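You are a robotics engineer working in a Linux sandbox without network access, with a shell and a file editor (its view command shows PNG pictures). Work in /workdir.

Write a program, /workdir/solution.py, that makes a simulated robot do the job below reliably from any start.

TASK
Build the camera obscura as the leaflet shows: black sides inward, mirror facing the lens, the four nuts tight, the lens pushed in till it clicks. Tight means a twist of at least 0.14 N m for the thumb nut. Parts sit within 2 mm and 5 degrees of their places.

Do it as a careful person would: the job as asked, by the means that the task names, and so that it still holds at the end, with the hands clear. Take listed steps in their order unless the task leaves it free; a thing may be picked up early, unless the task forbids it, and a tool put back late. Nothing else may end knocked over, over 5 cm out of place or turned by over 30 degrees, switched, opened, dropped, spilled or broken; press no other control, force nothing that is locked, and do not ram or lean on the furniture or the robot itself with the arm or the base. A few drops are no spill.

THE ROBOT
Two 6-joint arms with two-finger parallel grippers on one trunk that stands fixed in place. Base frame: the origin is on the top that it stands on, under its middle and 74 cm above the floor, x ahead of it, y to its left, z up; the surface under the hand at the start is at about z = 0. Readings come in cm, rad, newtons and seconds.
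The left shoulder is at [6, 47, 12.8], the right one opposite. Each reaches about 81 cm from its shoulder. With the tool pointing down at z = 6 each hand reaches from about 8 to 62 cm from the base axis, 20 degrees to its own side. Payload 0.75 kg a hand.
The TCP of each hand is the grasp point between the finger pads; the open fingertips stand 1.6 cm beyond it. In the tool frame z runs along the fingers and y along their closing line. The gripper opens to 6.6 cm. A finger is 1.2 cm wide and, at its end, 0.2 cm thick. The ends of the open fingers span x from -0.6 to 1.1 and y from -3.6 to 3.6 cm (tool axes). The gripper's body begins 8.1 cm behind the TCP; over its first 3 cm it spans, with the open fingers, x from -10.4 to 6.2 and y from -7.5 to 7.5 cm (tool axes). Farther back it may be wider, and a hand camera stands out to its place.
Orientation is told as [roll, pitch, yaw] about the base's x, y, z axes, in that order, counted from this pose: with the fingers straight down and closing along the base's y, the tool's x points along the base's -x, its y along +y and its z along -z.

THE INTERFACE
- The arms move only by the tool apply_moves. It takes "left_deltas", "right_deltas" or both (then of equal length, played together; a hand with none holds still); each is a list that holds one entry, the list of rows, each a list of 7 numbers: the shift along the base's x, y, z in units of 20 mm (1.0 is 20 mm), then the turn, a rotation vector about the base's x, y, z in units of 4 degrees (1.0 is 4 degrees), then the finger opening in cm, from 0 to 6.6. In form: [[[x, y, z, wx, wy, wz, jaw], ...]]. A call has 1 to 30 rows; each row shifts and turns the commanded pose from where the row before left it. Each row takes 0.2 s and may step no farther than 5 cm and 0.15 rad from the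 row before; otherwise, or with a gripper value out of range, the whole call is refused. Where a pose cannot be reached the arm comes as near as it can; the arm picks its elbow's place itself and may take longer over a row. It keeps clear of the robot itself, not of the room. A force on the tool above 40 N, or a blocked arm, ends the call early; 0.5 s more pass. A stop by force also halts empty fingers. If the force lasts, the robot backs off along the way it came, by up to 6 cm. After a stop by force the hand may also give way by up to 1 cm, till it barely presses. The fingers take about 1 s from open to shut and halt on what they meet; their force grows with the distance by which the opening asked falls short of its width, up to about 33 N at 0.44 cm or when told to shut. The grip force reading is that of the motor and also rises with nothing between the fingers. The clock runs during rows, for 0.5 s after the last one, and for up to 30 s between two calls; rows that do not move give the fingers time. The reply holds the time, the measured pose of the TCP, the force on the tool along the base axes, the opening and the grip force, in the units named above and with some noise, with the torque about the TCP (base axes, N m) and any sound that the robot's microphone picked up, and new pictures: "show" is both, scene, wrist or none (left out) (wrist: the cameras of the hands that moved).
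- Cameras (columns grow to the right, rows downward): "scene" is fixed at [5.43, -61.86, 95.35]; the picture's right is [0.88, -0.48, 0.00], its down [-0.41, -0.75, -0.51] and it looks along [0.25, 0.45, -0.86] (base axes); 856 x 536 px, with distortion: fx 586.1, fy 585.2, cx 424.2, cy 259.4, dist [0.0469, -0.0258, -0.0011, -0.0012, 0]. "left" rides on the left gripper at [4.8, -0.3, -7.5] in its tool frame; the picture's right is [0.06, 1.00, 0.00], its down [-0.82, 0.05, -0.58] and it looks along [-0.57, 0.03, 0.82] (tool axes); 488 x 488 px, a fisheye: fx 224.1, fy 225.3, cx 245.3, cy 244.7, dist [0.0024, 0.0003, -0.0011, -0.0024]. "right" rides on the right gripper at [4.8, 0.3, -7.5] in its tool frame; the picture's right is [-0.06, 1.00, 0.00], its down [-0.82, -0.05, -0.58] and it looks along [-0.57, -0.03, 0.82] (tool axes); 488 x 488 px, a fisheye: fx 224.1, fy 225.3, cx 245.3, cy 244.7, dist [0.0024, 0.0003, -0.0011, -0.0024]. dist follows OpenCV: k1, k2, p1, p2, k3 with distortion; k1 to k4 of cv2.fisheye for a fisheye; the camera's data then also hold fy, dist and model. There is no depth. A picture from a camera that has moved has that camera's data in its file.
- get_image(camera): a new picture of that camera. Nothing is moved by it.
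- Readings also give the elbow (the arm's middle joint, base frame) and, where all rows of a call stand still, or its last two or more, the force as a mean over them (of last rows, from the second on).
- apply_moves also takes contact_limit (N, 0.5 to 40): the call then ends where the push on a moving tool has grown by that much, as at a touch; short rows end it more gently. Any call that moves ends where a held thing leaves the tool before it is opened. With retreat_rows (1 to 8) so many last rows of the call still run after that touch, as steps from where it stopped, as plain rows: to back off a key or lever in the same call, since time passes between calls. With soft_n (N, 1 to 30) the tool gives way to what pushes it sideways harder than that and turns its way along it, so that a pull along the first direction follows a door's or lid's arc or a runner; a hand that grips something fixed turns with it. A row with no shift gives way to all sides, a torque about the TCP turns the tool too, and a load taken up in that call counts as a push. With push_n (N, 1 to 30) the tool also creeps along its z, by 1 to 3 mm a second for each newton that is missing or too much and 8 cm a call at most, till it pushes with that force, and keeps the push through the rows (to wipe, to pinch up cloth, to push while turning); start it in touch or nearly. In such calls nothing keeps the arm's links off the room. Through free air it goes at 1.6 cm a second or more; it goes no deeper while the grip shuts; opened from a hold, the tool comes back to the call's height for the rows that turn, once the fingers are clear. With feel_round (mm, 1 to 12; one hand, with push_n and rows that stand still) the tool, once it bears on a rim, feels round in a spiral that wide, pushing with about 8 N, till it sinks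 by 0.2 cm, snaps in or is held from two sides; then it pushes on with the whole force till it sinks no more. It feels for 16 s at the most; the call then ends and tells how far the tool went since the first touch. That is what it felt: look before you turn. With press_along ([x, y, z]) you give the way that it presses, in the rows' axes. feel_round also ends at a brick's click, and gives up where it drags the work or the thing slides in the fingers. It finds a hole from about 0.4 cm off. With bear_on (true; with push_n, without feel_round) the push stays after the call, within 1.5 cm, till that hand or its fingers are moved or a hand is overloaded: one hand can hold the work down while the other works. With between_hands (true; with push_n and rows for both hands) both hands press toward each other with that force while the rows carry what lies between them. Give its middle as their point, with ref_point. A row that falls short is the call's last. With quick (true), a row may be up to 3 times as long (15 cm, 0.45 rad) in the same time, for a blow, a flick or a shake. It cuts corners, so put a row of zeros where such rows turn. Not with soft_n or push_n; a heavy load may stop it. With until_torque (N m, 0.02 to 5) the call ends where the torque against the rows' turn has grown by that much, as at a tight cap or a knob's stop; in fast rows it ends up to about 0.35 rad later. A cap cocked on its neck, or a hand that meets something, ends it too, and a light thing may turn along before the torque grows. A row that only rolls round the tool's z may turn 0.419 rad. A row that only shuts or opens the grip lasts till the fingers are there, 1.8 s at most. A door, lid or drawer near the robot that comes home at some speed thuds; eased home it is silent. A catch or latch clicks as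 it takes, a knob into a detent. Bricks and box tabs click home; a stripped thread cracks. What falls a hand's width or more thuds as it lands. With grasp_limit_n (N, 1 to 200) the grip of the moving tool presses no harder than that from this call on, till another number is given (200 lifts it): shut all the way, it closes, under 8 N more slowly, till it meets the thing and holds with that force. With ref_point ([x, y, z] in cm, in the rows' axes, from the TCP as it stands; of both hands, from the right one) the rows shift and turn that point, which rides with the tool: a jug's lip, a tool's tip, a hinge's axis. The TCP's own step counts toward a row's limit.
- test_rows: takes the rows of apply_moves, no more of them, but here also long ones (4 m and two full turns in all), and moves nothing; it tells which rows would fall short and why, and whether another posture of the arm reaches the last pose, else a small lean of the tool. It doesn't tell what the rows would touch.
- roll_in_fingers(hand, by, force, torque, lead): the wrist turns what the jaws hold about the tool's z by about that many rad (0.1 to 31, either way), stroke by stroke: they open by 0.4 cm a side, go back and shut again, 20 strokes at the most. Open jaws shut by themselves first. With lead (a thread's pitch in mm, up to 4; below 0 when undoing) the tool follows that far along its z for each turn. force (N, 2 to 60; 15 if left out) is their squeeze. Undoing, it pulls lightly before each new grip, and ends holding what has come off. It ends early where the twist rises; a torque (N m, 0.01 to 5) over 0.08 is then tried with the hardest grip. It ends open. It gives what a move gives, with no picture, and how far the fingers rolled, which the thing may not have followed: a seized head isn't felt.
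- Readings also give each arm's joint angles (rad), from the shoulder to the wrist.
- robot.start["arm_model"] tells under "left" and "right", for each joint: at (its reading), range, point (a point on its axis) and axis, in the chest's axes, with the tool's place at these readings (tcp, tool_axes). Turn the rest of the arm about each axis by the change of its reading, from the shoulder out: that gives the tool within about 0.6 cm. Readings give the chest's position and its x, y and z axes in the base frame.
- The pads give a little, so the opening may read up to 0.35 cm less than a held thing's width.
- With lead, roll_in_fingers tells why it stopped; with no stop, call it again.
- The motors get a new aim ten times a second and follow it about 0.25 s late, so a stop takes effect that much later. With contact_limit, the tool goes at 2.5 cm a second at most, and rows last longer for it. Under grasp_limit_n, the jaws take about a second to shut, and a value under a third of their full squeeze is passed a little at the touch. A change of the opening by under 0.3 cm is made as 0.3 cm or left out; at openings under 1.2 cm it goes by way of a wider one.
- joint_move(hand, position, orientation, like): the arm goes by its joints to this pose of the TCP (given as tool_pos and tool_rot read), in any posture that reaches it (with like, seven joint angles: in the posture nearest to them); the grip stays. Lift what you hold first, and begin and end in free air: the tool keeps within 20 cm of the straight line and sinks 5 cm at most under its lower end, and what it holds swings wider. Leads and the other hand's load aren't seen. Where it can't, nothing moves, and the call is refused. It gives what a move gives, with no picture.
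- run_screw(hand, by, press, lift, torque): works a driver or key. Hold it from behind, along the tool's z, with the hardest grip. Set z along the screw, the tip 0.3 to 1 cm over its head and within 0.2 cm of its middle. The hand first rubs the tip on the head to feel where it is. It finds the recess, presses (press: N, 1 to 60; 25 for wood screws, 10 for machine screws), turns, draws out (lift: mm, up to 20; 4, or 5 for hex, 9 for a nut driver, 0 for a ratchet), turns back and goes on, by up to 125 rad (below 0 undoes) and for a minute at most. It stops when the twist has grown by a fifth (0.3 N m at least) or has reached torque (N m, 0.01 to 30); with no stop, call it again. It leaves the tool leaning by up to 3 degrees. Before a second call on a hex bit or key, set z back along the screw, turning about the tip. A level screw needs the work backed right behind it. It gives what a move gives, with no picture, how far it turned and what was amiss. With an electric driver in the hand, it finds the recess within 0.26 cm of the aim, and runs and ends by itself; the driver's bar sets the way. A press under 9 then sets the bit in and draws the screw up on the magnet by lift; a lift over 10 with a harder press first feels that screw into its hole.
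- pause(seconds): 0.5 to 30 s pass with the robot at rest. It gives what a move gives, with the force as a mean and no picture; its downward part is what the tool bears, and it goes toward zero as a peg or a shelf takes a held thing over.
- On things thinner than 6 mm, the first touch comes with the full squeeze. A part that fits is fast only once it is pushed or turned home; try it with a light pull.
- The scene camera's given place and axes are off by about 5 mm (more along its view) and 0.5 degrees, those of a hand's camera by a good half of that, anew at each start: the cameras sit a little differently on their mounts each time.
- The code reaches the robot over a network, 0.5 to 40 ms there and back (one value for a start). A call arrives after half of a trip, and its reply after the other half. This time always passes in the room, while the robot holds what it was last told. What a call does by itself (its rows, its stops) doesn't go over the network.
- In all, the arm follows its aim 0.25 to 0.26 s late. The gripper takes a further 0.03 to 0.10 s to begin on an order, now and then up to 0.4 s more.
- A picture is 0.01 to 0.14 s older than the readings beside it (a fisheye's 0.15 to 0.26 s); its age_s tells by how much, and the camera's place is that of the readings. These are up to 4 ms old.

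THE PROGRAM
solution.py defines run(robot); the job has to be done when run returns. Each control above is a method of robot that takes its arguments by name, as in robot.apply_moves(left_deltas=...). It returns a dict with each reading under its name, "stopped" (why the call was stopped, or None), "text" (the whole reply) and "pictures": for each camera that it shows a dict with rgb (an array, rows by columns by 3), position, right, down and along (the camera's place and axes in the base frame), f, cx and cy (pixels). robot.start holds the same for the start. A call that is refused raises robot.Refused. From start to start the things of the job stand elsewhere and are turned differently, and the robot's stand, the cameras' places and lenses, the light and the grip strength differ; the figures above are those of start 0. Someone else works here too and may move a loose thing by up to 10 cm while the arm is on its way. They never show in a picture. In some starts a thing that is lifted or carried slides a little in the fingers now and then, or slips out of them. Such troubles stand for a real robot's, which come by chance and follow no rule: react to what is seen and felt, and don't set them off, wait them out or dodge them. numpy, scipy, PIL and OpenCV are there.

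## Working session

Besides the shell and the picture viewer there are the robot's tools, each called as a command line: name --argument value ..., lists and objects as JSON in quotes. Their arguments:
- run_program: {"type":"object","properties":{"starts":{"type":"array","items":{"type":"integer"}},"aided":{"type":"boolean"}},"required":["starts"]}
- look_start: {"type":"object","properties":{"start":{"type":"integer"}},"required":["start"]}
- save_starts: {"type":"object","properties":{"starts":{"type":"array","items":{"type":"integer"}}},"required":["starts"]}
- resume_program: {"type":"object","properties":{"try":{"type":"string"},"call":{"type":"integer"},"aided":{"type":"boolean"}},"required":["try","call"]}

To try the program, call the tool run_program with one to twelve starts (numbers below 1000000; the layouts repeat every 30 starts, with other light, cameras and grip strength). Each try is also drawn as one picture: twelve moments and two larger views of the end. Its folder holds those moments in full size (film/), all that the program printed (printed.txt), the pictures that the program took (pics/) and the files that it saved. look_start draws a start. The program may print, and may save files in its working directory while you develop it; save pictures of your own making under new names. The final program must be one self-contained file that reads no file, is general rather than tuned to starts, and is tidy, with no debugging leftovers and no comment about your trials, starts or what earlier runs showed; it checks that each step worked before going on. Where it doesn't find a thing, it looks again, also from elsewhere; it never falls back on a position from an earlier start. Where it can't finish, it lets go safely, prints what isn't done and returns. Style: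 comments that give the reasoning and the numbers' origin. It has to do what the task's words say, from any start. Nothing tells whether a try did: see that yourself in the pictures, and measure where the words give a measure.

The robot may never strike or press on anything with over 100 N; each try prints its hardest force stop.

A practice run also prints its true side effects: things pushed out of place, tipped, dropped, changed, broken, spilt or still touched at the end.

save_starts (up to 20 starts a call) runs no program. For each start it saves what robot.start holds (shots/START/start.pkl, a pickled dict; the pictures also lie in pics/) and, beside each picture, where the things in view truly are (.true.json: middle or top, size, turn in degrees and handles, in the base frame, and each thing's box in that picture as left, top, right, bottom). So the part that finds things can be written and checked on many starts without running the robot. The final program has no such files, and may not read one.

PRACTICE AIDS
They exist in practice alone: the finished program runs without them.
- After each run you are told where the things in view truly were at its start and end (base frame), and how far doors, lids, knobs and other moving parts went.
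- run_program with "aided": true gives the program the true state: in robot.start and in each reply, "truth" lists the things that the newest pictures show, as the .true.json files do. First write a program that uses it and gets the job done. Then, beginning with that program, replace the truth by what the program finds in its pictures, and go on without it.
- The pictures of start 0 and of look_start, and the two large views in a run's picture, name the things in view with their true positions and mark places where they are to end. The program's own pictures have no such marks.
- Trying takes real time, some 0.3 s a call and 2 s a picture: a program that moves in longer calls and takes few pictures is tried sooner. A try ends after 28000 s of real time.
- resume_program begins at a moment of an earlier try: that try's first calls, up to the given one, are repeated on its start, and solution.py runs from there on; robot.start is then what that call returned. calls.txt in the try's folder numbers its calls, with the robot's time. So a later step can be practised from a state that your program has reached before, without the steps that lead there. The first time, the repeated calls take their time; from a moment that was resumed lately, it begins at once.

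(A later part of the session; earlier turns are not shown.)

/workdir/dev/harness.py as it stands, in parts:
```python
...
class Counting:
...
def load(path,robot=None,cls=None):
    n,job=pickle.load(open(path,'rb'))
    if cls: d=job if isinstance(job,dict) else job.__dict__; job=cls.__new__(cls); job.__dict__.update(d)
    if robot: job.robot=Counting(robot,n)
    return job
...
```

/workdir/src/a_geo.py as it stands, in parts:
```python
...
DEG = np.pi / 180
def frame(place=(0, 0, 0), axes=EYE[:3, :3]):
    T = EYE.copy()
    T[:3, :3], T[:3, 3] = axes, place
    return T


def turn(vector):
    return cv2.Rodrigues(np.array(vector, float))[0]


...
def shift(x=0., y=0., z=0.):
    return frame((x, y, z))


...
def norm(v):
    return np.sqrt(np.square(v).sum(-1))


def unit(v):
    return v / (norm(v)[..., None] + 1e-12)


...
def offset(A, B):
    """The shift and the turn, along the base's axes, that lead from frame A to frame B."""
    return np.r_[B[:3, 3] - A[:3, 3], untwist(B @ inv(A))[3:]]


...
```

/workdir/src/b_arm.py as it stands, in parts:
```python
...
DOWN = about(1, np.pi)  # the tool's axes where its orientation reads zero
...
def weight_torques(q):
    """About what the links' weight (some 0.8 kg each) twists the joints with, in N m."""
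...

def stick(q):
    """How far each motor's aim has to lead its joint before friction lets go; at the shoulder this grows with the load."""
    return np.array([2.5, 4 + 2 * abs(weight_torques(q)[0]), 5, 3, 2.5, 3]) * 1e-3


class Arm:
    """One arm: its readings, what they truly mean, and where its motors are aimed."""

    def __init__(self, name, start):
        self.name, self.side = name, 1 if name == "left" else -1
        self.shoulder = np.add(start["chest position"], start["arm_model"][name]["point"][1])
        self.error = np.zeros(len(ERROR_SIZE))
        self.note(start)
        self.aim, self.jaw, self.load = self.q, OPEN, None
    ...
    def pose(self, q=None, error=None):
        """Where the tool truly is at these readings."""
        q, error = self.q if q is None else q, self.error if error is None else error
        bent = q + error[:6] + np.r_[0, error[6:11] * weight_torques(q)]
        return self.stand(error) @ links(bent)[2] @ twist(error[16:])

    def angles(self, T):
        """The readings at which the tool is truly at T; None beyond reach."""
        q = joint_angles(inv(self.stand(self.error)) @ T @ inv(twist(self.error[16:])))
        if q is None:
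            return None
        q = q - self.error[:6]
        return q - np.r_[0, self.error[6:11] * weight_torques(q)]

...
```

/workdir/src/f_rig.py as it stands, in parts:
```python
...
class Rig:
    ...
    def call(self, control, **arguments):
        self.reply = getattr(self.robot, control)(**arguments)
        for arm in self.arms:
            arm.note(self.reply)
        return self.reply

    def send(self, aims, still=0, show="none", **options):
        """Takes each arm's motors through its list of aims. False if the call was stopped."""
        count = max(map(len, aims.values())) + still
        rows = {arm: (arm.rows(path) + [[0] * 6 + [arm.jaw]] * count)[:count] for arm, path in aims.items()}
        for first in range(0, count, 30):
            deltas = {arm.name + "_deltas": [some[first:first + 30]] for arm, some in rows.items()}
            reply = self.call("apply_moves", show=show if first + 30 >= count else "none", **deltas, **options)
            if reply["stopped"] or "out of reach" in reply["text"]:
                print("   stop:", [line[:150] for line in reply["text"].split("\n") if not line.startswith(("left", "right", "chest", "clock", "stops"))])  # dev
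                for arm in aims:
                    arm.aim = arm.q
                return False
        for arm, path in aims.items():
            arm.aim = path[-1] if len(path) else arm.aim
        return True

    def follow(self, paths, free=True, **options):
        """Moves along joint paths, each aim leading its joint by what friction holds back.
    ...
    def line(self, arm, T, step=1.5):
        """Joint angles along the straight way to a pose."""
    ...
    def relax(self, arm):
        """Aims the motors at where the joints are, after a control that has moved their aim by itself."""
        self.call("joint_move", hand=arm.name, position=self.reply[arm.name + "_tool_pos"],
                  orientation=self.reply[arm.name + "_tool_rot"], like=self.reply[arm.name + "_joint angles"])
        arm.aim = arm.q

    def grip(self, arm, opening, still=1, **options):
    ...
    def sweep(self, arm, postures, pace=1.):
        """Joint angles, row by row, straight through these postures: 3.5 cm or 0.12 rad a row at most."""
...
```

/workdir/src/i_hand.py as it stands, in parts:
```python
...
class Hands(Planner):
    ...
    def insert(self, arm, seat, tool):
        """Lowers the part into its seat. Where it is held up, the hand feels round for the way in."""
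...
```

```bash
cd /workdir; cat src/g_survey.py src/h_plan.py src/i_hand.py dev/harness.py solution.py
```

```text
from f_rig import *

# ---------------------------------------------------------------- the survey

# Where the left hand looks from at first (the right one mirrors it): x, y, z, then yaw and two leans in degrees.
# All lie above the parts and short of the leaflet. The turns vary widely so that each joint's error shows.
SWEEP = [(4, 22, 24, -20, 0, 0), (17, 11, 24, -110, 0, 10), (26, -1, 24, -60, -20, 0), (35, 5, 24, 20, -10, 18),
         (33, 14, 21, -120, 10, -15), (41, 25, 24, -80, 0, -15), (28, 26, 27, -20, -10, 10), (16, 24, 24, 30, 5, -10),
         (24, 35, 24, -15, -5, 0), (36, 41, 23, -60, -10, -10), (31, 54, 25, 30, 10, 5)]
FAR = [(55, 27), (52, 52)]  # looked at once the leaflet's place is known


class Surveyor(Rig):
    def sweep_views(self, extra):
        """One hand sweeps outward while the other sweeps inward."""
        def posture(arm, x, y, z, yaw, pitch, roll):
            return arm.angles(flat(x, arm.side * y, arm.side * (yaw + extra) * DEG, z) @ DOWN @ about(1, pitch * DEG) @ about(0, arm.side * roll * DEG))

        self.park(self.right)
        views = []
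        for places in zip(SWEEP, SWEEP[::-1]):
            self.follow({arm: self.sweep(arm, [arm.q, posture(arm, *place)]) for arm, place in zip(self.arms, places)}, still=2, show="wrist")
            views += [self.view(arm) for arm in self.arms]
        return views

    def find_base(self):
        """Finds the base and the leaflet, and with the base a first calibration of the arms. Gives all views taken."""
        def sight(views):
            return {view: seen for view in views for seen in [sight_base(view)] if seen is not None}

        for extra in (0, 35):
            views = self.sweep_views(extra)
            for arm in self.arms:
                centre_camera(arm, [view for view in views if view.arm is arm])
            sightings = sight(views)
            if sightings:
                break
        else:
            raise Trouble("the base is nowhere to be seen")
        self.base = calibrate(views, sightings)
        self.things = [self.base, self.find_leaflet(views)]
        for arm in (self.right, self.left):
            self.park(self.other(arm))
            for roll in np.array([130, 60, -60, -130, 0]) * DEG * np.sign(arm.q[5]):
                if sum(view.arm is arm for view in sightings) < 6:
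                    more = self.look_at(arm, at(self.base.T, (0, 0, 2)), 28, roll)
                    views += more
                    sightings.update(sight(more))
            for x, y in FAR:
                views += self.look_at(arm, np.array([x, arm.side * y, 0]), 30)
        self.base = calibrate(views, sightings)
        self.things = [self.base, self.find_leaflet(views)]
        return views

    def find_leaflet(self, views):
        return Thing(LEAFLET, Search(views, [self.base]).guesses(PRINT, (53, 0), (18, 40), 1)[0][1], "leaflet")

    def parts(self, name=None):
        return [thing for thing in self.things if isinstance(thing, Part) and name in (None, thing.name)]

    def missing(self, names):
        return [KINDS[name] for name in names for _ in range(KINDS[name].count - len(self.parts(name)))]

    def survey(self):
        """Finds all parts. What the views leave unexplained is looked at again, from nearer and from other sides."""
        views = self.find_base()
        self.views = views  # dev
        lacking, looks = None, 0
        while lacking != []:
            search = Search(views, self.things)
            found = [part for family in FAMILIES for part in search.find(self.missing(family), TABLE_MIDDLE, TABLE_HALF)]
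            self.things = search.known
            loose, lacking = {part: part.kind.play for part in self.parts()}, self.missing(KINDS)
            edges = adjust(views, loose, [thing for thing in self.things if thing not in loose], (4, 3, 2, 1.5), calibrate=True)
            print("survey", looks, len(views), "agree %.2f" % agreement(edges), "missing", [kind.name[:6] for kind in lacking])  # dev
            if lacking and not found:  # otherwise the better calibration may be enough
                if looks == 3:
                    raise Trouble("not found: " + ", ".join(kind.name for kind in lacking))
                looks += 1
                for point in search.riddles(min(len(lacking), 3) + looks, self.fixed):
                    arm = self.left if point[1] > 0 else self.right
                    self.park(self.other(arm))
                    for roll in (-90, 10):
                        views += self.look_at(arm, point, 24, (roll + 40 * looks) * DEG)
        self.floor = 0
from g_survey import *

# ---------------------------------------------------------------- grasps and seats

LEANS = (0, 15, -15, 30, -30, 45, -45, 60, -60)  # about the closing line, which keeps the pads flat on a part's faces


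def pinch(x, y, z, yaw=0, lean=0):
    """The tool in a part's frame, its pads round x, y and its fingertips down to z. At yaw 0 they close along y."""
    tool = flat(x, y, yaw * DEG) @ DOWN @ about(1, lean * DEG) @ shift(z=-1)
    return shift(z=z - at(tool, [(-.23, 0, TIP), (.76, 0, TIP)])[:, 2].min()) @ tool


class Handling:
    """How a kind of part is taken: its width there, the opening to come with, how far it rises to get free, and its grasps.

    places lists x, y, z, yaw and a cost; each also counts with the hand turned half round, and at each lean.
    """

    def __init__(self, width, opening, rise, places, leans=LEANS):
        self.width, self.opening, self.rise, self.loose = width, opening, rise, min(width + 1.3, OPEN)
        self.grasps = [(pinch(x, y, z, yaw + half, lean), cost + (lean / 35) ** 2)
                       for x, y, z, yaw, cost in places for half in (0, 180) for lean in leans]


HANDLING = {
    "mirror block": Handling(5.4, OPEN, 2, [(1, 0, 1.6, 0, 0)]),
    "post": Handling(2.2, 4, 2, [(0, 0, 5.4, yaw, 0) for yaw in (0, 90)]),
    "side panel": Handling(.4, 2.4, 2.5, [(0, 0, 5.2, 0, 0)]),
    "end panel": Handling(.4, 2.4, 2.5, [(0, 0, 5.2, 0, 0)]),
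    "lens board": Handling(.4, 2.4, 2.5, [(0, 0, 5.9, 0, 0)]),
    "top plate": Handling(1.52, 3.4, 2, [(KNOB, 0, 1.15, yaw, 0) for yaw in range(0, 180, 30)], LEANS[:7]),
    "nut": Handling(2, 3.8, 2, [(0, 0, .2, yaw, 0) for yaw in range(0, 180, 30)]),
    "screen": Handling(5.8, OPEN, 2, [(0, 0, .65, yaw, 0) for yaw in (0, 90)]),
    "hood": Handling(.27, 2.2, 2, [(-3.46, 0, 3.1, 90, 0), (-1.3, 3.46, 3, 0, .3), (-1.3, -3.46, 3, 0, .3)]),
    "lens": Handling(3.7, 5.4, 3, [(-1.7, 0, -.7, 0, 0)])}


class Seat:
    """Where a part belongs on the base, and the way by which it comes in. turns are those that leave it the same."""

    def __init__(self, name, T, depth, turns=(0,), axis=2):
        self.name, self.frames, self.depth = name, [T @ about(axis, angle * DEG) for angle in turns], depth
        self.out = np.array([0, 0, 1.] if axis == 2 else [-1., 0, 0])


TOP = POCKET + 8  # of the posts and panels
DECK = TOP + .8  # of the top plate
# The leaflet's steps in their order; the seats of one step may be filled in any order.
STEPS = [
    [Seat("mirror block", shift(WINDOW, 0, FLOOR), .4)],
    [Seat("post", flat(*place, yaw * DEG, POCKET), ROD_TOP - POCKET) for place, yaw in zip(RODS, (180, 90, 0, -90))],
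    [Seat("side panel", flat(0, y, yaw * DEG, FLOOR), PANEL_HEIGHT) for y, yaw in ((-4.3, 0), (4.3, 180))],
    [Seat("end panel", flat(7.2, 0, 90 * DEG, FLOOR), PANEL_HEIGHT)],
    [Seat("lens board", flat(-7.2, 0, -90 * DEG, FLOOR), PANEL_HEIGHT)],
    [Seat("top plate", shift(z=TOP), ROD_TOP - TOP)],
    [Seat("nut", shift(*place, DECK), ROD_TOP - DECK, range(0, 360, 30)) for place in RODS],
    [Seat("screen", shift(WINDOW, 0, DECK), .52, (0, 90, 180, 270))],
    [Seat("hood", shift(WINDOW, 0, DECK), 1.4)],
    [Seat("lens", shift(-8.4, 0, FLOOR + BORE), 1.18, (0, 15, -15, 30, -30), axis=0)]]


class Goal:
    """A frame for a part, the way out from there till it is free, and the seat, if it is one."""

    def __init__(self, T, away, seat=None):
        self.T, self.away, self.seat = T, away, seat


class Planner(Surveyor):
    def goals(self, seats):
        return [Goal(self.base.T @ T, self.base.T[:3, :3] @ seat.out * (seat.depth + 1), seat) for seat in seats for T in seat.frames]

    def stretch(self, arm, tool, away):
        """How awkward it is to have the tool there and to move it that far away."""
        near, far = arm.angles(tool), arm.angles(shift(*away) @ tool)
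        cost = max(strain(near), strain(far))
        return cost + (abs(near[5]) > 2.8) if cost < np.inf and abs(near[5] - far[5]) < 1 else np.inf

    def tightness(self, arm, tool, gap, part, T):
        """What it costs to have the hand there, by how near it comes to things. The part lies at T."""
        fingers, palm = hand_parts(tool, gap)
        upper, fore = arm_parts(arm, arm.angles(tool))
        others = [thing for thing in self.things if thing is not part] + self.fixed
        loose = [thing for thing in others if thing not in self.built and thing.name != "stand"]
        room = min(clearance([palm, fore], others + [Thing(part.shape, T)], min(2, lowest(palm))), clearance([palm], [upper], 2),
                   clearance([fingers], loose, 2) + .3, 6 * clearance([fingers], others, .4))
        return (2 - room) ** 2 if room > .6 else np.inf

    def choices(self, part, T, goals):
        """Ways to carry the part from T to one of the goals, as (cost, arm, grasp, goal), not yet checked for room."""
        handling, found = HANDLING[part.name], []
        for arm, (grasp, cost) in itertools.product(self.arms, handling.grasps):
            cost += self.stretch(arm, T @ grasp, (0, 0, handling.rise))
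            for goal in goals if cost < np.inf else ():
                # A nut is run down by rolling the hand, so the fingers have to stand along its axis.
                if not (goal.seat and part.name == "nut" and grasp[2, 2] > -.999):
                    found.append((cost + self.stretch(arm, goal.T @ grasp, goal.away), arm, grasp, goal))
        return sorted((choice for choice in found if choice[0] < np.inf), key=lambda choice: choice[0])

    def plan(self, part, T, goals):
        """The easiest of those ways that has room for the hand at both ends."""
        handling, best, taking = HANDLING[part.name], (np.inf, None, None, None), {}
        for cost, arm, grasp, goal in self.choices(part, T, goals):
            if cost >= best[0] - .2:
                break
            if (arm, id(grasp)) not in taking:
                taking[arm, id(grasp)] = self.tightness(arm, T @ grasp, handling.opening, part, T)
            cost += taking[arm, id(grasp)]
            if cost < best[0]:
                cost += self.tightness(arm, goal.T @ grasp, handling.loose, part, goal.T)
            if cost < best[0]:
                best = cost, arm, grasp, goal
        return best
from h_plan import *

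# ---------------------------------------------------------------- taking and placing

NEARBY = np.array([1, 1, .2, .005, .005, .1])  # how far a thing seen before may lie off in a new picture
IN_HAND = np.array([.3, .05, .3, .01, .08, .02])  # along the tool's axes: the fingers centre and square what they hold
FAR_OFF, CLOSE = (14, 10, 7, 4, 2.5, 1.5), (5, 3, 2, 1.5)  # how many pixels far edges are sought, round by round


class Hands(Planner):
    def refit(self, view, thing, play, reaches):
        """Fits a thing to one picture, and gives how well it then agrees."""
        arm = view.arm
        if arm.load and thing is not arm.load:
            arm.load.T = view.tool @ arm.hold
        others = [other for other in self.things + [arm.load] if other and other not in thing.members]
        return agreement(adjust([view], {thing: play}, others + list(view.robot), reaches))

    def see_load(self, view, gain=-1.):
        """Measures how the part lies in the fingers, if that agrees with the picture by so much better than before."""
        arm = view.arm
        part, before = arm.load, arm.hold
        part.T, part.pivot = view.tool @ arm.hold, inv(arm.hold)
        old, new = self.refit(view, part, IN_HAND / 1000, CLOSE[-1:]), self.refit(view, part, IN_HAND, FAR_OFF)
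        self.show("hold %.2f %.2f" % (old, new), view, [part], untwist(inv(view.tool) @ part.T @ inv(before)))  # dev
        arm.hold, part.pivot = inv(view.tool) @ part.T if new > old + gain else before, EYE
        return new

    def see_part(self, view, part, reaches):
        before, fits = part.T, []
        for angle in (0, 90, 180, 270) if part.name == "post" else (0,):
            part.T = before @ about(2, angle * DEG)
            fits.append((self.refit(view, part, NEARBY, reaches), part.T))
        fit, part.T = max(fits, key=lambda entry: entry[0])
        self.show("part " + " ".join("%.2f" % f for f, _ in fits), view, [part], offset(before, part.T))  # dev
        return fit

    def see_build(self, view, reaches):
        build, before = Group(*self.built), self.base.T
        fit = self.refit(view, build, NEARBY, reaches)
        self.show("build %.2f" % fit, view, self.built, offset(before, self.base.T))  # dev
        return fit

    def take(self, part, goals):
        for _ in range(4):
            cost, arm, grasp, goal = self.plan(part, part.T, goals)
            if arm is None:
                raise Trouble("no grasp for the " + part.name)
            handling = HANDLING[part.name]
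            self.park(self.other(arm))
            arm.jaw = handling.opening
            before = part.T
            self.see_part(self.look_from(arm, arm.angles(part.T @ grasp @ shift(z=-6))), part, FAR_OFF)
            if norm(offset(before, part.T)[3:]) < .3:
                break
        print("  take", part.name, arm.name, "cost %.1f lean %.0f" % (cost, np.arccos(-grasp[2, 2]) / DEG))  # dev
        self.settle(arm, part.T @ grasp @ shift(z=-3), .2)
        self.see_part(self.snap(arm), part, CLOSE)
        tool = part.T @ grasp
        self.settle(arm, tool, .1, (0, 0, 1))
        self.tell("at grasp", arm, tool)  # dev
        self.grip(arm, 0)
        self.tell("shut", arm, tool)  # dev
        # The fingers centre the part along their closing line; along the other two axes it lies as they met it.
        arm.load, arm.hold = part, shift(*(inv(arm.pose()) @ tool)[:3, 3] * [1, 0, 1]) @ inv(grasp)
        self.things.remove(part)
        self.glide(arm, shift(z=handling.rise + 1) @ arm.pose(), 1, still=2, show="wrist")
        self.see_load(self.view(arm))
        return arm, goal

    def aim_at(self, arm, seat, T):
        """Brings the held part to just before its seat; T is its frame on the base."""
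        def tool(height):
            return self.base.T @ shift(*seat.out * height) @ T @ inv(arm.hold)

        view = self.look_from(arm, arm.angles(tool(seat.depth + 1.5)))
        self.see_load(view, .2)
        self.see_build(view, FAR_OFF)
        self.settle(arm, tool(seat.depth + .7), .15, arm.hold[:3, 3], 3)
        view = self.snap(arm)
        self.see_load(view, .2)
        self.see_build(view, CLOSE)
        self.settle(arm, tool(seat.depth + .3), .07, arm.hold[:3, 3], 4)
        self.tell("aimed", arm, tool(seat.depth))  # dev
        return tool

    def insert(self, arm, seat, tool):
        """Lowers the part into its seat. Where it is held up, the hand feels round for the way in."""
        def height():
            return (arm.pose() @ arm.hold - tool(0) @ arm.hold)[2, 3]

        feels = 0
        while height() > .15:
            aim = max(height() - (2.5 if height() < seat.depth - .4 else .9), -.4)
            self.glide(arm, tool(aim), .6, free=False)
            self.tell("down %.1f" % aim, arm, tool(0))  # dev
            if height() > max(aim + .45, .15):
                if feels == 4:
                    return False
                feels += 1
                self.relax(arm)
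                if self.send({arm: []}, 2, push_n=5, feel_round=4, press_along=[0, 0, -1]):
                    self.relax(arm)
                self.tell("felt", arm, tool(0))  # dev
        return True

    def let_go(self, arm):
        part = arm.load
        part.T = arm.pose() @ arm.hold
        self.relax(arm)
        self.grip(arm, HANDLING[part.name].loose)
        arm.load = None
        self.things.append(part)
        self.glide(arm, arm.pose() @ shift(z=-5), still=2, show="wrist")
"""Development only: runs the steps, counts calls, pickles the state after each step."""
import sys,os,time,pickle,traceback,glob
sys.path.insert(0,'/workdir/src'); sys.setrecursionlimit(10000)
import numpy as np
np.set_printoptions(precision=2,suppress=True,linewidth=200)
class Counting:
    def __init__(s,robot,n=0): s.r=robot; s.n=n; s.start=robot.start; s.Refused=robot.Refused; s.log=[]
    def __getattr__(s,k):
        f=getattr(s.r,k)
        def g(**a):
            r=f(**a); s.n+=1
            return r
        return g
def save(job,name):
    r=job.robot; d=dict(job.__dict__,robot=None,views=None,judged=None)
    pickle.dump((r.n,d),open(f'{name}.pkl','wb'))
    print(f'[{name}] call {r.n} t={job.reply["clock"]:.0f} cpu={time.process_time():.0f}',flush=True)
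def load(path,robot=None,cls=None):
    n,job=pickle.load(open(path,'rb'))
    if cls: d=job if isinstance(job,dict) else job.__dict__; job=cls.__new__(cls); job.__dict__.update(d)
    if robot: job.robot=Counting(robot,n)
    return job
def start_no(): return int(os.getcwd().split('start')[-1].split('_')[0])
class Debug:
    """mixed into the job while developing"""
    def tell(s,tag,arm,tool=None,point=None):
        from a_geo import offset,DEG,at,inv,frame
        r=s.reply; m=''
        if tool is not None:
            p=arm.hold[:3,3] if arm.load else (0,0,1)
            B=s.base.T[:3,:3] if arm.load else np.eye(3)
            m='off mm %s deg %s'%(np.round((at(arm.pose(),p)-at(tool,p))@B*10,1),np.round(offset(tool,arm.pose())[3:]@B/DEG,1))
        print(f'   {s.robot.n:3d} {tag} {m} Fz {r[arm.name+"_wrist_force"][2]} gap {arm.gap}',flush=True)
    def show(s,tag,view,things,six=None):
        import dv,u,cv2
        from a_geo import DEG
        print(f'   {s.robot.n:3d} {tag}','' if six is None else 'mm %s deg %s'%(np.round(six[:3]*10,1),np.round(six[3:]/DEG,1)),flush=True)
        others=[t for t in s.things+[view.arm.load] if t and t not in things]
        im=dv.overlay(view,things,others,size=390); cv2.putText(im,f'{s.robot.n} {tag}',(3,14),0,.5,(255,0,255),1)
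        k=len(glob.glob('dbg_*.png')); u.save(f'dbg_{k:03d}_{s.robot.n}.png',im)

def quiet(f):
    """prints go to log.txt; only say() reaches the tool's reply"""
    def run(robot):
        import cv2; cv2.setNumThreads(1)
        out=sys.stdout; sys.stdout=open('log.txt','w',buffering=1)
        try: f(robot)
        except Exception: print(traceback.format_exc()); print(traceback.format_exc()[-600:],file=out)
        finally:
            sys.stdout=out
            print('\n'.join(SAID)[-1500:])
    return run
SAID=[]
def say(*a): t=' '.join(map(str,a)); SAID.append(t); print(t)
import os; os.environ['OPENBLAS_NUM_THREADS']='1'
import sys; sys.path.insert(0,'/workdir/dev')
from harness import *
from i_hand import *
class J(Hands,Debug): pass
@quiet
def run(robot):
    job=J(Counting(robot)); job.floor=0; D=[]
    for x,y,z,lean in ((25,40,16,0),(30,22,16,0),(36,16,16,0),(40,12,18,30),(42,8,18,45)):
        q0={a:a.angles(shift(x,a.side*y,z)@turn4(a,x,y,lean)) for a in job.arms}
        job.follow({a:job.sweep(a,[a.q,q0[a]]) for a in job.arms})
        for a in job.arms:
            P=a.as_read(q0[a])
            job.call('joint_move',hand=a.name,position=P[:3,3].tolist(),orientation=Rotation.from_matrix((P@inv(DOWN))[:3,:3]).as_euler('xyz').tolist()); a.aim=q0[a]
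        L={a:[] for a in job.arms}; F={a:[] for a in job.arms}
        for k in range(8):
            d=(-1)**k*np.array([12,36,20,14,14,14])*1e-3*np.array([1,1,1,1,-1,1])
            job.send({a:[q0[a],q0[a]+d] for a in job.arms})
            for a in job.arms: L[a].append(a.aim-a.q); F[a].append(job.reply[a.name+'_wrist_force'][2])
        for a in job.arms:
            l=np.array(L[a])*1e3; p,m=l[2::2],l[1::2]
            print(a.name[0],'tau',weight_torques(q0[a])[:2].round(1),'half',np.abs((p.mean(0)-m.mean(0))/2).round(1),'mid',((p.mean(0)+m.mean(0))/2).round(0),'sd',np.sqrt((p.var(0,ddof=1)+m.var(0,ddof=1))/2).round(1),'Fz %.1f %.1f'%(np.mean(F[a][::2]),np.mean(F[a][1::2])))
def turn4(a,x,y,lean):
    o=unit(np.r_[x-6,a.side*(y-47),0]); return frame((0,0,0),turn(np.cross(o,[0,0,1])*lean*DEG))@DOWN
```

```bash
cd /workdir; cat src/e_find.py; cat dev/dbg.py dev/t25.py
```

```text
from d_vision import *

# ---------------------------------------------------------------- finding things

CELL = .5  # the search grid, cm
COARSE = np.stack(np.meshgrid(*[np.arange(1., 488, 3)] * 2), -1).reshape(-1, 2)  # every third pixel
EDGE = ANY + 1
# How well what is seen (columns: table, wood, brass, black, pale, an edge) suits what is expected (rows).
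SUITS = np.array([[1, 0, 0, 0, .6, 0], [0, 1, .5, .5, 0, 0], [0, .4, 1, .2, 0, 0], [0, .3, .1, 1, 0, 0], [.4, 0, 0, 0, 1, 0],
                  [0, 1, .5, 1, 0, 0], [.7, .6, .8, .7, .8, 0], [0, 0, 0, 0, 0, 1]], np.float32)
ON_TABLE = np.array([3, 3, .03, .002, .002, .5])  # how far a thing on the table may shift and turn in a fit
IN_STAND = np.array([3, 3, .05, .03, .004, .5])  # a panel can lean in its slot


def ramp(value, low, high):
    return np.clip((value - low) / (high - low), 0, 1)


def stuff_seen(view):
    """For each pixel, how much it looks like table, wood, brass, black, pale glass and an edge."""
    def hues(colour):
        return np.log(colour[..., 0] / colour[..., 1]), np.log(colour[..., 1] / colour[..., 2]), colour[..., 1]

    colour = (cv2.GaussianBlur(view.rgb.astype(np.float32), (0, 0), .6) + 4) / (view.white + 4)
    # The lamps differ in colour, so the table's own tint is followed across the picture.
    red, yellow, light = hues(colour[::8, ::8])
    plain = ((np.abs(red) < .1) & (np.abs(yellow) < .2) & (light > .6)).astype(np.float32)
    tint = (cv2.GaussianBlur(colour[::8, ::8] * plain[..., None], (0, 0), 6) + .01) / (cv2.GaussianBlur(plain, (0, 0), 6) + .01)[..., None]
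    red, yellow, light = hues(colour / cv2.resize(tint, colour.shape[:2]))
    brass = ramp(yellow - red, .08, .25) * ramp(yellow, .15, .3)
    wood = ramp(red, .08, .18) * (1 - brass)
    black = ramp(light, .48, .33) * (1 - brass - wood)
    pale = ramp(yellow, -.04, -.1) * ramp(light, .7, .85) * (1 - brass - wood)
    edge = ramp(cv2.morphologyEx(np.log(light), cv2.MORPH_GRADIENT, np.ones((5, 5))), .12, .4)
    return np.stack([1 - wood - brass - black - pale, wood, brass, black, pale, edge], -1)


def apart(a, b):
    return norm(a.middle - b.middle) > (5 if a.name == b.name == "stand" else 1.5) and clearance([a], [b], 0) > -.3


class Search:
    """Finds things in a few views. What is found, or known beforehand, is left out of later searches."""

    def __init__(self, views, known):
        self.views, self.known = views, []
        self.stuff = {view: (stuff_seen(view) * 255).astype(np.uint8) for view in views}
        self.rays = {view: view.rays(COARSE).astype(np.float32) for view in views}
        self.unexplained = {view: view.shows(COARSE) for view in views}
        for view in views:
            self.hide(view, [view.hand, *view.robot])
        self.add(*known)

    def hide(self, view, things):
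        covered = (cast(things, view.eye, self.rays[view])[3] >= 0).reshape(163, 163).astype(np.uint8)
        self.unexplained[view] &= cv2.dilate(covered, np.ones((3, 3))).ravel() == 0

    def add(self, *things):
        self.known += things
        for view in self.views:
            self.hide(view, things)

    def layer(self, xs, ys, z):
        """For each stuff, how well the points at this height suit it, over all views that see them."""
        points = np.stack(np.broadcast_arrays(xs[None], ys[:, None], z), -1).astype(np.float32)
        total = np.tile(np.float32([.12, .03, .03, .03, .03, .03]), (*points.shape[:2], 1))
        for view in self.views:
            near = (30 / norm(points - view.eye)) ** 2
            some = near > .25
            pixels = np.clip(view.project(points[some]) + .5, 0, 487).astype(int)
            weight = near[some] * self.unexplained[view][pixels[:, 1] // 3 * 163 + pixels[:, 0] // 3] / 255
            total[some] += self.stuff[view][pixels[:, 1], pixels[:, 0]] * weight[:, None]
        return (total / total[..., :5].sum(2, keepdims=True)) @ SUITS.T

    def guesses(self, kind, middle, half, count):
        """The likeliest frames for a thing of this kind in that rectangle, from slices through its shape."""
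        pad = kind.pad
        xs, ys = [np.arange(-int(h / CELL) - pad, int(h / CELL) + pad + 1) * CELL + m for m, h in zip(middle, half)]
        score = np.zeros((len(kind.yaws), len(ys), len(xs)), np.float32)
        for z, stencils in kind.stencils.items():
            suits = cv2.split(self.layer(xs, ys, z + kind.rest[2, 3]))
            for number, stuff, stencil in stencils:
                score[number] += cv2.filter2D(suits[stuff], -1, stencil)
        score, found = score[:, pad:-pad, pad:-pad], []
        for _ in range(count):
            k, j, i = np.unravel_index(score.argmax(), score.shape)
            found.append((score[k, j, i], flat(xs[pad + i], ys[pad + j], kind.yaws[k]) @ kind.rest))
            score[np.abs(wrap(kind.yaws - kind.yaws[k])) < .4, max(j - 4, 0):j + 5, max(i - 4, 0):i + 5] = 0
        return found

    def cover(self, thing, view):
        """Over the unexplained pixels that the thing would cover: their number, how they suit it, and how the table."""
        _, _, stuff, which = cast([thing], view.eye, self.rays[view])
        some = (which == 0) & self.unexplained[view]
        x, y = COARSE[some].astype(int).T
        seen = self.stuff[view][y, x] / 255
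        return np.array([some.sum(), (seen * SUITS[stuff[some]]).sum(), seen[:, TABLE].sum()])

    def judge(self, part):
        """Fits a guess to the edges in its best views. Gives how well it then suits them (0 to 1), and how much it explains."""
        covers = {view: self.cover(part, view)[0] for view in self.views if norm(part.middle - view.eye) < 55}
        views = [view for view in sorted(covers, key=covers.get)[-6:] if covers[view] > 8]
        edges = adjust(views, {part: part.kind.play}, self.known + part.support(), (6, 4, 2.5, 1.5))
        count, suited, bare = sum([self.cover(part, view) for view in views], np.array([1, 0, 0]))
        part.marks = agreement(edges), suited / count  # dev
        return (2 * agreement(edges) + suited / count) / 3, suited - bare

    def find(self, kinds, middle, half):
        """One part for each entry of kinds, as far as they show. Kinds that look alike compete for what is seen."""
        judged, found, wanted = [], [], list(kinds)
        for kind in dict.fromkeys(kinds):
            for score, T in self.guesses(kind, middle, half, kind.tries * kinds.count(kind) + 2):
                parts = [Part(kind, T @ about(2, turned)) for turned in kind.turns if score > .45]
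                judged += [(*self.judge(part), part) for part in parts]
                for part in parts: part.score = score  # dev
        for mark, _, part in sorted(judged, key=lambda entry: -entry[0] * (entry[1] if len(set(kinds)) > 1 else 1)):
            whole = [part, *part.support()]
            if mark > .55 and part.kind in wanted and all(apart(thing, other) for thing in whole for other in self.known):
                found.append(part)
                wanted.remove(part.kind)
                self.add(*whole)
        self.judged = judged  # dev
        return found

    def riddles(self, count, fixed):
        """The places on the table that look least like bare table, though nothing known is there."""
        xs, ys = [np.arange(m - h, m + h, CELL) for m, h in zip(TABLE_MIDDLE, TABLE_HALF)]
        points = np.stack(np.broadcast_arrays(xs[None], ys[:, None], .7), -1)
        odd = 1 - self.layer(xs, ys, .7)[..., TABLE]
        for thing in self.known + fixed:
            odd[thing.shape.distance(at(inv(thing.T), points.reshape(-1, 3))).reshape(odd.shape) < 1.5] = 0
        odd, found = cv2.GaussianBlur(odd, (0, 0), 1.5), []
        for _ in range(count):
            found.append(points[np.unravel_index(odd.argmax(), odd.shape)] + [0, 0, 2])
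            odd[norm(points[..., :2] - found[-1][:2]) < 9] = 0
        return found


class Part(Thing):
    def __init__(self, kind, T):
        super().__init__(kind.shape, T, kind.name)
        self.kind = kind

    def support(self):
        """The stand or cradle that it comes in."""
        return [Thing(self.kind.stand, flat(*self.T[:2, 3], yaw_of(self.T)), "stand")] if self.kind.stand else []


class Kind:
    """A kind of part: its shape, the heights at which slices tell it best, and the turn after which these look the same.

    turns are those that only its edges or faces tell apart; height is where it rests in its stand.
    """

    def __init__(self, name, shape, slices, period=360, turns=(0,), count=1, stand=None, height=0, play=ON_TABLE, tries=4, edges=False):
        self.name, self.shape, self.slices, self.turns, self.count = name, shape, slices, np.multiply(turns, DEG), count
        self.stand, self.rest, self.play, self.tries, self.edges = stand, shift(z=height), play, tries, edges
        self.yaws = np.arange(0, period, min(30, 5 * max(1, round(12 / shape.radius)))) * DEG
        self.pad = int((norm(np.maximum(-shape.low, shape.high)[:2]) + 2) / CELL)

    def stencils(self):
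        """For each slice, turn and stuff: where that stuff belongs. The part, its upper edges and the table round it count alike."""
        grid = np.stack(np.meshgrid(*[np.arange(-self.pad, self.pad + 1) * CELL] * 2), -1).reshape(-1, 2)
        wires = self.shape.skin[self.shape.distance(self.shape.skin + [0, 0, .1]) > .03]
        stencils = {z: [] for z in self.slices}
        for number, yaw in enumerate(self.yaws):
            masks = []
            for z in self.slices:
                points = at(about(2, -yaw), np.c_[grid, np.full(len(grid), z)])
                distance, stuff = np.full(len(grid), np.inf), np.full(len(grid), -1)
                for solid in self.shape.solids:
                    gap = solid.distance(points)
                    distance, stuff = np.minimum(distance, gap), np.where(gap < .1, np.ravel(solid.stuff)[0], stuff)
                stuff[(distance > .6) & (distance < 1.7)] = TABLE
                if self.edges:
                    stuff[norm(points[:, None] - wires).min(1) < .36] = EDGE
                masks += [(z, one, stuff == one) for one in np.unique(stuff[stuff >= 0])]
            groups = [one if one in (TABLE, EDGE) else WOOD for _, one, _ in masks]
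            for (z, one, mask), group in zip(masks, groups):
                total = len(set(groups)) * sum(other.sum() for (_, _, other), its in zip(masks, groups) if its == group)
                stencils[z].append((number, one, (mask / total).reshape(2 * self.pad + 1, -1).astype(np.float32)))
        return stencils


PANELS = dict(period=180, turns=(0, 180), stand=STAND, height=.8, play=IN_STAND, tries=3, edges=True)
KINDS = {kind.name: kind for kind in (
    Kind("base", BASE, (FLOOR,)),
    Kind("top plate", PLATE, (.75,), period=180, turns=(0, 180), tries=2),
    Kind("side panel", SIDE, (6.5, 7.55), count=2, **PANELS),
    Kind("lens board", BOARD, (6.5, 7.55), **PANELS),
    Kind("end panel", END, (6.5, 7.55), **PANELS),
    Kind("hood", HOOD, (1.8, 4.8)),
    Kind("mirror block", MIRROR, (.85, 2.6, 4.4, 6.1), tries=6, edges=True),
    Kind("lens", LENS, (0, 1), stand=CRADLE, height=2.55, play=np.array([3, 3, .05, .001, .005, .5]), tries=8),
    Kind("screen", SCREEN, (.75,), period=90),
    Kind("post", POST, (2, 7.5), period=90, count=4),
    Kind("nut", NUT, (.8,), period=1, count=4, tries=2))}
PRINT = Kind("leaflet", DRAWINGS, DRAWN_AT)
PRINT.yaws = np.arange(-20, 21, 2) * DEG  # it faces the robot
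# Large, clear things are sought first; each line's kinds are sought together.
FAMILIES = [["top plate"], ["hood"], ["lens"], ["post"], ["side panel", "lens board", "end panel"], ["screen"], ["mirror block"], ["nut"]]
TABLE_MIDDLE, TABLE_HALF = (32, 0), (39.5, 70)


def sight_base(view):
    """The base as this one picture shows it, in the camera's own axes, however wrongly that is placed; or None."""
    kind = KINDS["base"]
    # Within about 40 degrees of straight down, the camera's unknown tilt hardly changes how the base looks.
    score, T = Search([view], []).guesses(kind, view.eye[:2], (26, 26), 1)[0]
    fits = []
    for half_turn in (EYE, about(2, np.pi)) if score > .66 else ():
        base = Part(kind, T @ half_turn)
        edges = adjust([view], {base: np.array([2, 2, 2, .08, .08, .1])}, [], (12, 9, 6, 4, 2.5, 1.5))
        if edges and edges[0].strong.sum() > 200 and agreement(edges) > .55:
            fits.append((agreement(edges), inv(view.T) @ base.T))
    return max(fits, key=lambda fit: fit[0], default=(0, None))[1]


def calibrate(views, sightings):
    """Finds the arms' errors that make all sightings of the base agree, and gives the base."""
    def alike(A, B):
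        return norm(offset(A, B)[:3]) < 7 and norm(offset(A, B)[3:]) < 15 * DEG

    frames = [view.T @ T for view, T in sightings.items()]
    usual = max(frames, key=lambda A: sum(alike(A, B) for B in frames))
    base = Part(KINDS["base"], flat(*usual[:2, 3], yaw_of(usual)))
    good = [view for view, T in zip(sightings, frames) if alike(T, usual)]
    for view in good:  # each camera starts where it sees the base rightly; the fit shares that out among the joints
        view.slack = untwist(twist(view.slack) @ inv(view.T) @ base.T @ inv(sightings[view]))
        view.place()
    adjust(good, {base: ON_TABLE}, [], (6, 4, 3, 2, 1.5), calibrate=True)
    for view in views:
        view.place()
    return base
"""python dbg.py RUNDIR first last [per row]: montage of debug overlays by call number"""
import sys,glob,cv2,u,numpy as np
d=glob.glob('/workdir/runs/'+sys.argv[1]+'*')[0]; a,b=int(sys.argv[2]),int(sys.argv[3]); n=int(sys.argv[4]) if len(sys.argv)>4 else 4
fs=[f for f in sorted(glob.glob(d+'/dbg_*.png')) if a<=int(f[:-4].split('_')[-1])<=b]
cv2.imwrite('/workdir/a.png',u.grid([cv2.imread(f) for f in fs[:16]],n)); print(len(fs))
from dv import *
from h_plan import *
from scipy.sparse.csgraph import dijkstra
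import scipy.sparse as sp
st=pickle.load(open('/workdir/shots/0/start.pkl','rb'))
arms=[Arm(n,st) for n in ('left','right')]
def cost(arm,T,G,away):
    t=T@G; qs=[arm.angles(t),arm.angles(shift(*away)@t)]
    c=max(map(strain,qs))
    return c if c==np.inf or abs(qs[0][5]-qs[1][5])<1 else np.inf
def stretch(arm,B,tool):
    w=B[...,:3,:3]@at(tool,(0,0,-HAND))+B[...,:3,3]-arm.shoulder
    u=np.hypot(ELBOW_OUT,UPPER_ARM)
    bend=np.arccos(np.clip(((w*w).sum(-1)-u*u-900)/(60*u),-1,1))
    return np.where(bend<24*DEG,99,(np.maximum(0,50*DEG-bend)/(15*DEG))**2)
NM={'frosted screen':'screen','viewing hood':'hood','grooved post':'post','thumb nut':'nut','camera base':'base'}
ims=[]
for s in range(30):
    th=truth(s)
    for t in th: t.name=NM.get(t.name,t.name)
    base=[t for t in th if t.name=='base'][0]
    N=14; xs=base.T[0,3]+np.arange(-N,N+1); ys=base.T[1,3]+np.arange(-N,N+1); yaws=yaw_of(base.T)+np.arange(-18,18)*10*DEG
    B=np.array([flat(x,y,a) for a in yaws for y in ys for x in xs])
    total=0; each=[]
    for step in STEPS:
        for seat in step:
            H=HANDLING[seat.name]; best=np.full(len(B),99.)
            for arm in arms:
                for G,c in H.grasps:
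                    if seat.name=='nut' and G[2,2]>-.99: continue
                    pk=0
                    if 'panel' in seat.name or 'board' in seat.name: pk=max(cost(arm,t.T,G,(0,0,H.rise)) for t in th if t.name==seat.name)
                    if seat.name=='lens' and arm.side>0: continue
                    if pk==np.inf: continue
                    for F in seat.frames[:1 if seat.name=='nut' else 4]:
                        best=np.minimum(best,c+pk+stretch(arm,B,shift(*seat.out*(seat.depth+1))@F@G))
                    if seat.name=='nut': break
            total=total+best; each.append(best)
    each=np.array(each)
    def freemap(obst):
        pts=np.vstack([at(t.T,t.shape.skin) for t in obst]); pts=pts[norm(pts[:,:2]-base.T[:2,3])<33][:,:2]
        pts=np.unique(np.round(pts*2)/2,axis=0)
        fr=[]
        for a in yaws:
            P=(pts[None]-B[:len(xs)*len(ys),None,:2,3])@about(2,a)[:2,:2]
            fr.append(norm(np.maximum(np.abs(P)-[9.5,6.4],0)).min(1))
        return np.concatenate(fr)
    fixed=[Thing(MAST,EYE)]+[Thing(ARM_FOOT,shift(*a.shoulder[:2])) for a in arms]
    res=[]
    for obst in ([t for t in th if t is not base],[t for t in th if t is not base and t.name not in('nut','post')]):
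        room=freemap(obst+fixed); i0=18*len(xs)*len(ys)+N*len(xs)+N
        ok=(room>=min(1,room[i0]-.01))&(B[:,0,3]<=max(base.T[0,3],34))
        idx=np.arange(len(B)).reshape(36,len(ys),len(xs)); a=[];b=[];w=[]
        for p,q,c in ((idx[:-1],idx[1:],1.5),(idx[:,:-1],idx[:,1:],1),(idx[:,:,:-1],idx[:,:,1:],1)):
            m=ok[p]&ok[q]; a+=[p[m]];b+=[q[m]];w+=[np.full(m.sum(),c)]
        d=dijkstra(sp.csr_matrix((np.concatenate(w),(np.concatenate(a),np.concatenate(b))),shape=(len(B),)*2),directed=False,indices=i0)
        k=(total+.25*d).argmin(); res.append(k)
        print(('%2d (%3.0f,%3.0f,%4.0f) c=%5.1f max %4.1f room %.1f'%(s,*base.T[:2,3],yaw_of(base.T)/DEG,total[i0],each[:,i0].max(),room[i0])) if len(res)==1 else '','-> (%3.0f,%3.0f,%4.0f) c=%5.1f max %4.1f d=%4.1f'%(*B[k][:2,3],yaw_of(B[k])/DEG,total[k],each[:,k].max(),d[k]),end='')
    print(flush=True)
    im=np.full((300,260,3),255,np.uint8)
    P=lambda p:np.round(np.c_[130-p[:,1]*3.2,250-p[:,0]*4*.8]).astype(np.int32)
    for t in th+fixed: cv2.polylines(im,[cv2.convexHull(P(at(t.T,t.shape.skin)))],True,(0,0,0))
    for k,c in zip(res,((255,0,0),(0,160,0))):
        cv2.polylines(im,[P(at(B[k],[(-9.5,-6.4,0),(9.5,-6.4,0),(9.5,6.4,0),(-9.5,6.4,0),(-12,0,0)]))],True,c)
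    cv2.putText(im,str(s),(5,70),0,.6,(0,0,255)); ims.append(im[50:270])
u.save('/workdir/a.png',u.grid(ims,6))
```

View /workdir/start0/pics/000_scene.png

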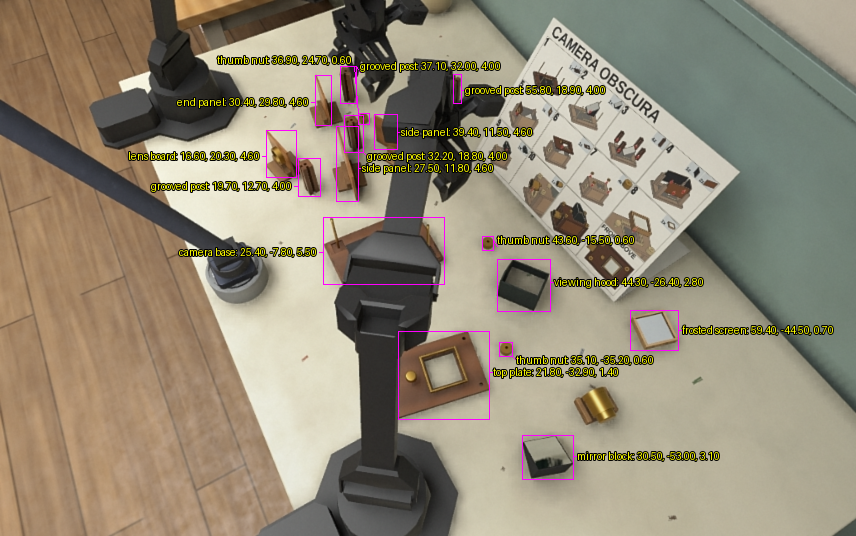

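```bash
cd /workdir; python - <<'E'
import re
p='src/b_arm.py'; s=open(p).read()
old=s[s.index('def stick(q):'):s.index('class Arm:')]
new='''def stick(q):
    """How far each motor's aim has to lead its joint before friction lets go; at the shoulder this grows with the load."""
    return np.array([3, 10.3 + 1.55 * abs(weight_torques(q)[0]), 7.5, 2.5, 3, 3.5]) * 1e-3


def droop(q):
    """How far below its motor's aim a joint hangs, friction aside."""
    return np.array([0, 4 + 2.8 * weight_torques(q)[0], 6.5, 0, 0, 0]) * 1e-3


'''
s=s.replace(old,new); open(p,'w').write(s)
p='src/f_rig.py'; s=open(p).read()
s=s.replace("                    arm.aim = arm.q\n                return False","                    arm.aim = arm.q + droop(arm.q)\n                return False")
s=s.replace('''like=self.reply[arm.name + "_joint angles"])
        arm.aim = arm.q
''','''like=self.reply[arm.name + "_joint angles"])
        arm.aim = before + droop(before)
''').replace('''by itself."""
        self.call("joint_move"''','''by itself."""
        before = arm.q
        self.call("joint_move"''')
open(p,'w').write(s)
E
cat > solution.py <<'E'
import os; os.environ['OPENBLAS_NUM_THREADS']='1'
import sys; sys.path.insert(0,'/workdir/dev')
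from harness import *
from i_hand import *
class J(Hands,Debug): pass
P=np.array([0,0,7.])
def jac(arm):
    T=arm.pose()@shift(*P)
    return np.array([offset(T,arm.pose(arm.q+d)@shift(*P)) for d in 1e-5*np.eye(6)]).T/1e-5
def nudge(arm,T,mode):
    if mode==0: return np.array([arm.angles(T)])
    W=np.repeat([1,6.],3); Jm=jac(arm)*W[:,None]; e=offset(arm.pose()@shift(*P),T@shift(*P))*W
    use=[0,2,3,4,5]; dq=np.zeros(6); dq[use]=np.linalg.lstsq(Jm[:,use],e,rcond=None)[0]
    return np.array([arm.q+dq])
@quiet
def run(robot):
    job=J(Counting(robot)); job.floor=0; rng=np.random.default_rng(1); D=[]
    for x,y,z,lean in ((25,40,16,0),(30,22,16,0),(36,16,16,0),(40,12,18,30)):
        T0={a:shift(x,a.side*y,z)@turn4(a,x,y,lean) for a in job.arms}
        job.follow({a:job.sweep(a,[a.q,a.angles(shift(z=2)@T0[a])]) for a in job.arms})
        for mode,free in ((0,True),(0,False),(1,False),(1,True)):
            for z in (1.5,.5,.3): job.follow({a:job.line(a,shift(z=z)@T0[a]) for a in job.arms})
            E={a:[] for a in job.arms}
            for k in range(8):
                o=rng.normal(0,.06,2)
                for z in (.4,0):
                    G={a:shift(*o,z)@T0[a] for a in job.arms}
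                    job.follow({a:nudge(a,G[a],mode) for a in job.arms},free=free)
                    for a in job.arms:
                        e=offset(G[a]@shift(*P),a.pose()@shift(*P)); r=unit(np.r_[T0[a][:2,3]-a.shoulder[:2],0]); R=np.array([r,np.cross([0,0,1],r),[0,0,1]])
                        E[a].append(np.r_[R@e[:3]*10,norm(e[3:])/DEG,job.reply[a.name+'_wrist_force'][2]])
            for a in job.arms:
                e=np.array(E[a]); print(x,y,a.name[0],mode,int(free),'down mean',e[1::2].mean(0).round(1),'sd',e[1::2].std(0).round(1),'up mean',e[::2].mean(0).round(1),'sd',e[::2].std(0).round(1))
def turn4(a,x,y,lean):
    o=unit(np.r_[x-6,a.side*(y-47),0]); return frame((0,0,0),turn(np.cross(o,[0,0,1])*lean*DEG))@DOWN
E
```

```text
(no output)
```

run_program --starts '[11]'

```text
start 11: the program ran to its end; ended at 231 s after 308 calls; force stops 0; side effects: none; picture: runs/025_start11/film.png
truly, at the start (base frame, cm): camera base middle [25.6, 3.8, 5.5], turned -9.0 degrees; mirror block middle [18.1, -28.9, 3.1], turned -91.0 degrees; grooved post middle [47.3, 5.7, 4.0], turned -33.0 degrees; grooved post middle [47.2, 30.7, 4.0], turned -141.0 degrees; grooved post middle [8.3, 9.7, 4.0], turned 28.0 degrees; grooved post middle [11.2, 26.6, 4.0], turned -64.0 degrees; side panel middle [25.8, 25.3, 4.6], turned -97.0 degrees; side panel middle [35.2, 22.5, 4.6], turned -82.0 degrees; end panel middle [37.2, 37.5, 4.6], turned -81.0 degrees; lens board middle [20.4, 37.7, 4.6], turned -102.0 degrees; top plate middle [33.4, -25.9, 1.4], turned -177.0 degrees; frosted screen middle [44.7, -40.1, 0.7], turned 22.0 degrees; viewing hood middle [48.3, -7.8, 2.8], turned -98.0 degrees; thumb nut middle [44.9, -17.2, 0.6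], turned -105.0 degrees; thumb nut middle [13.2, -15.7, 0.6], turned -120.0 degrees; thumb nut middle [24.2, -12.7, 0.6], turned -24.0 degrees
truly, at the end (base frame, cm): camera base middle [25.6, 3.8, 5.5], turned -9.0 degrees; mirror block middle [18.1, -28.9, 3.1], turned -91.0 degrees; grooved post middle [47.3, 5.7, 4.0], turned -33.0 degrees; grooved post middle [47.2, 30.7, 4.0], turned -141.0 degrees; grooved post middle [8.3, 9.7, 4.0], turned 28.0 degrees; grooved post middle [11.2, 26.6, 4.0], turned -64.0 degrees; side panel middle [25.8, 25.3, 4.6], turned -97.0 degrees; side panel middle [35.2, 22.5, 4.6], turned -82.0 degrees; end panel middle [37.2, 37.5, 4.6], turned -81.0 degrees; lens board middle [20.4, 37.7, 4.6], turned -102.0 degrees; top plate middle [33.4, -25.9, 1.4], turned -177.0 degrees; frosted screen middle [44.7, -40.1, 0.7], turned 22.0 degrees; viewing hood middle [48.3, -7.8, 2.8], turned -98.0 degrees; thumb nut middle [44.9, -17.2, 0.6], turned -105.0 degrees; thumb nut middle [13.2, -15.7, 0.6], turned -120.0 degrees; thumb nut middle [24.2, -12.7, 0.6], turned -24.0 degrees
```

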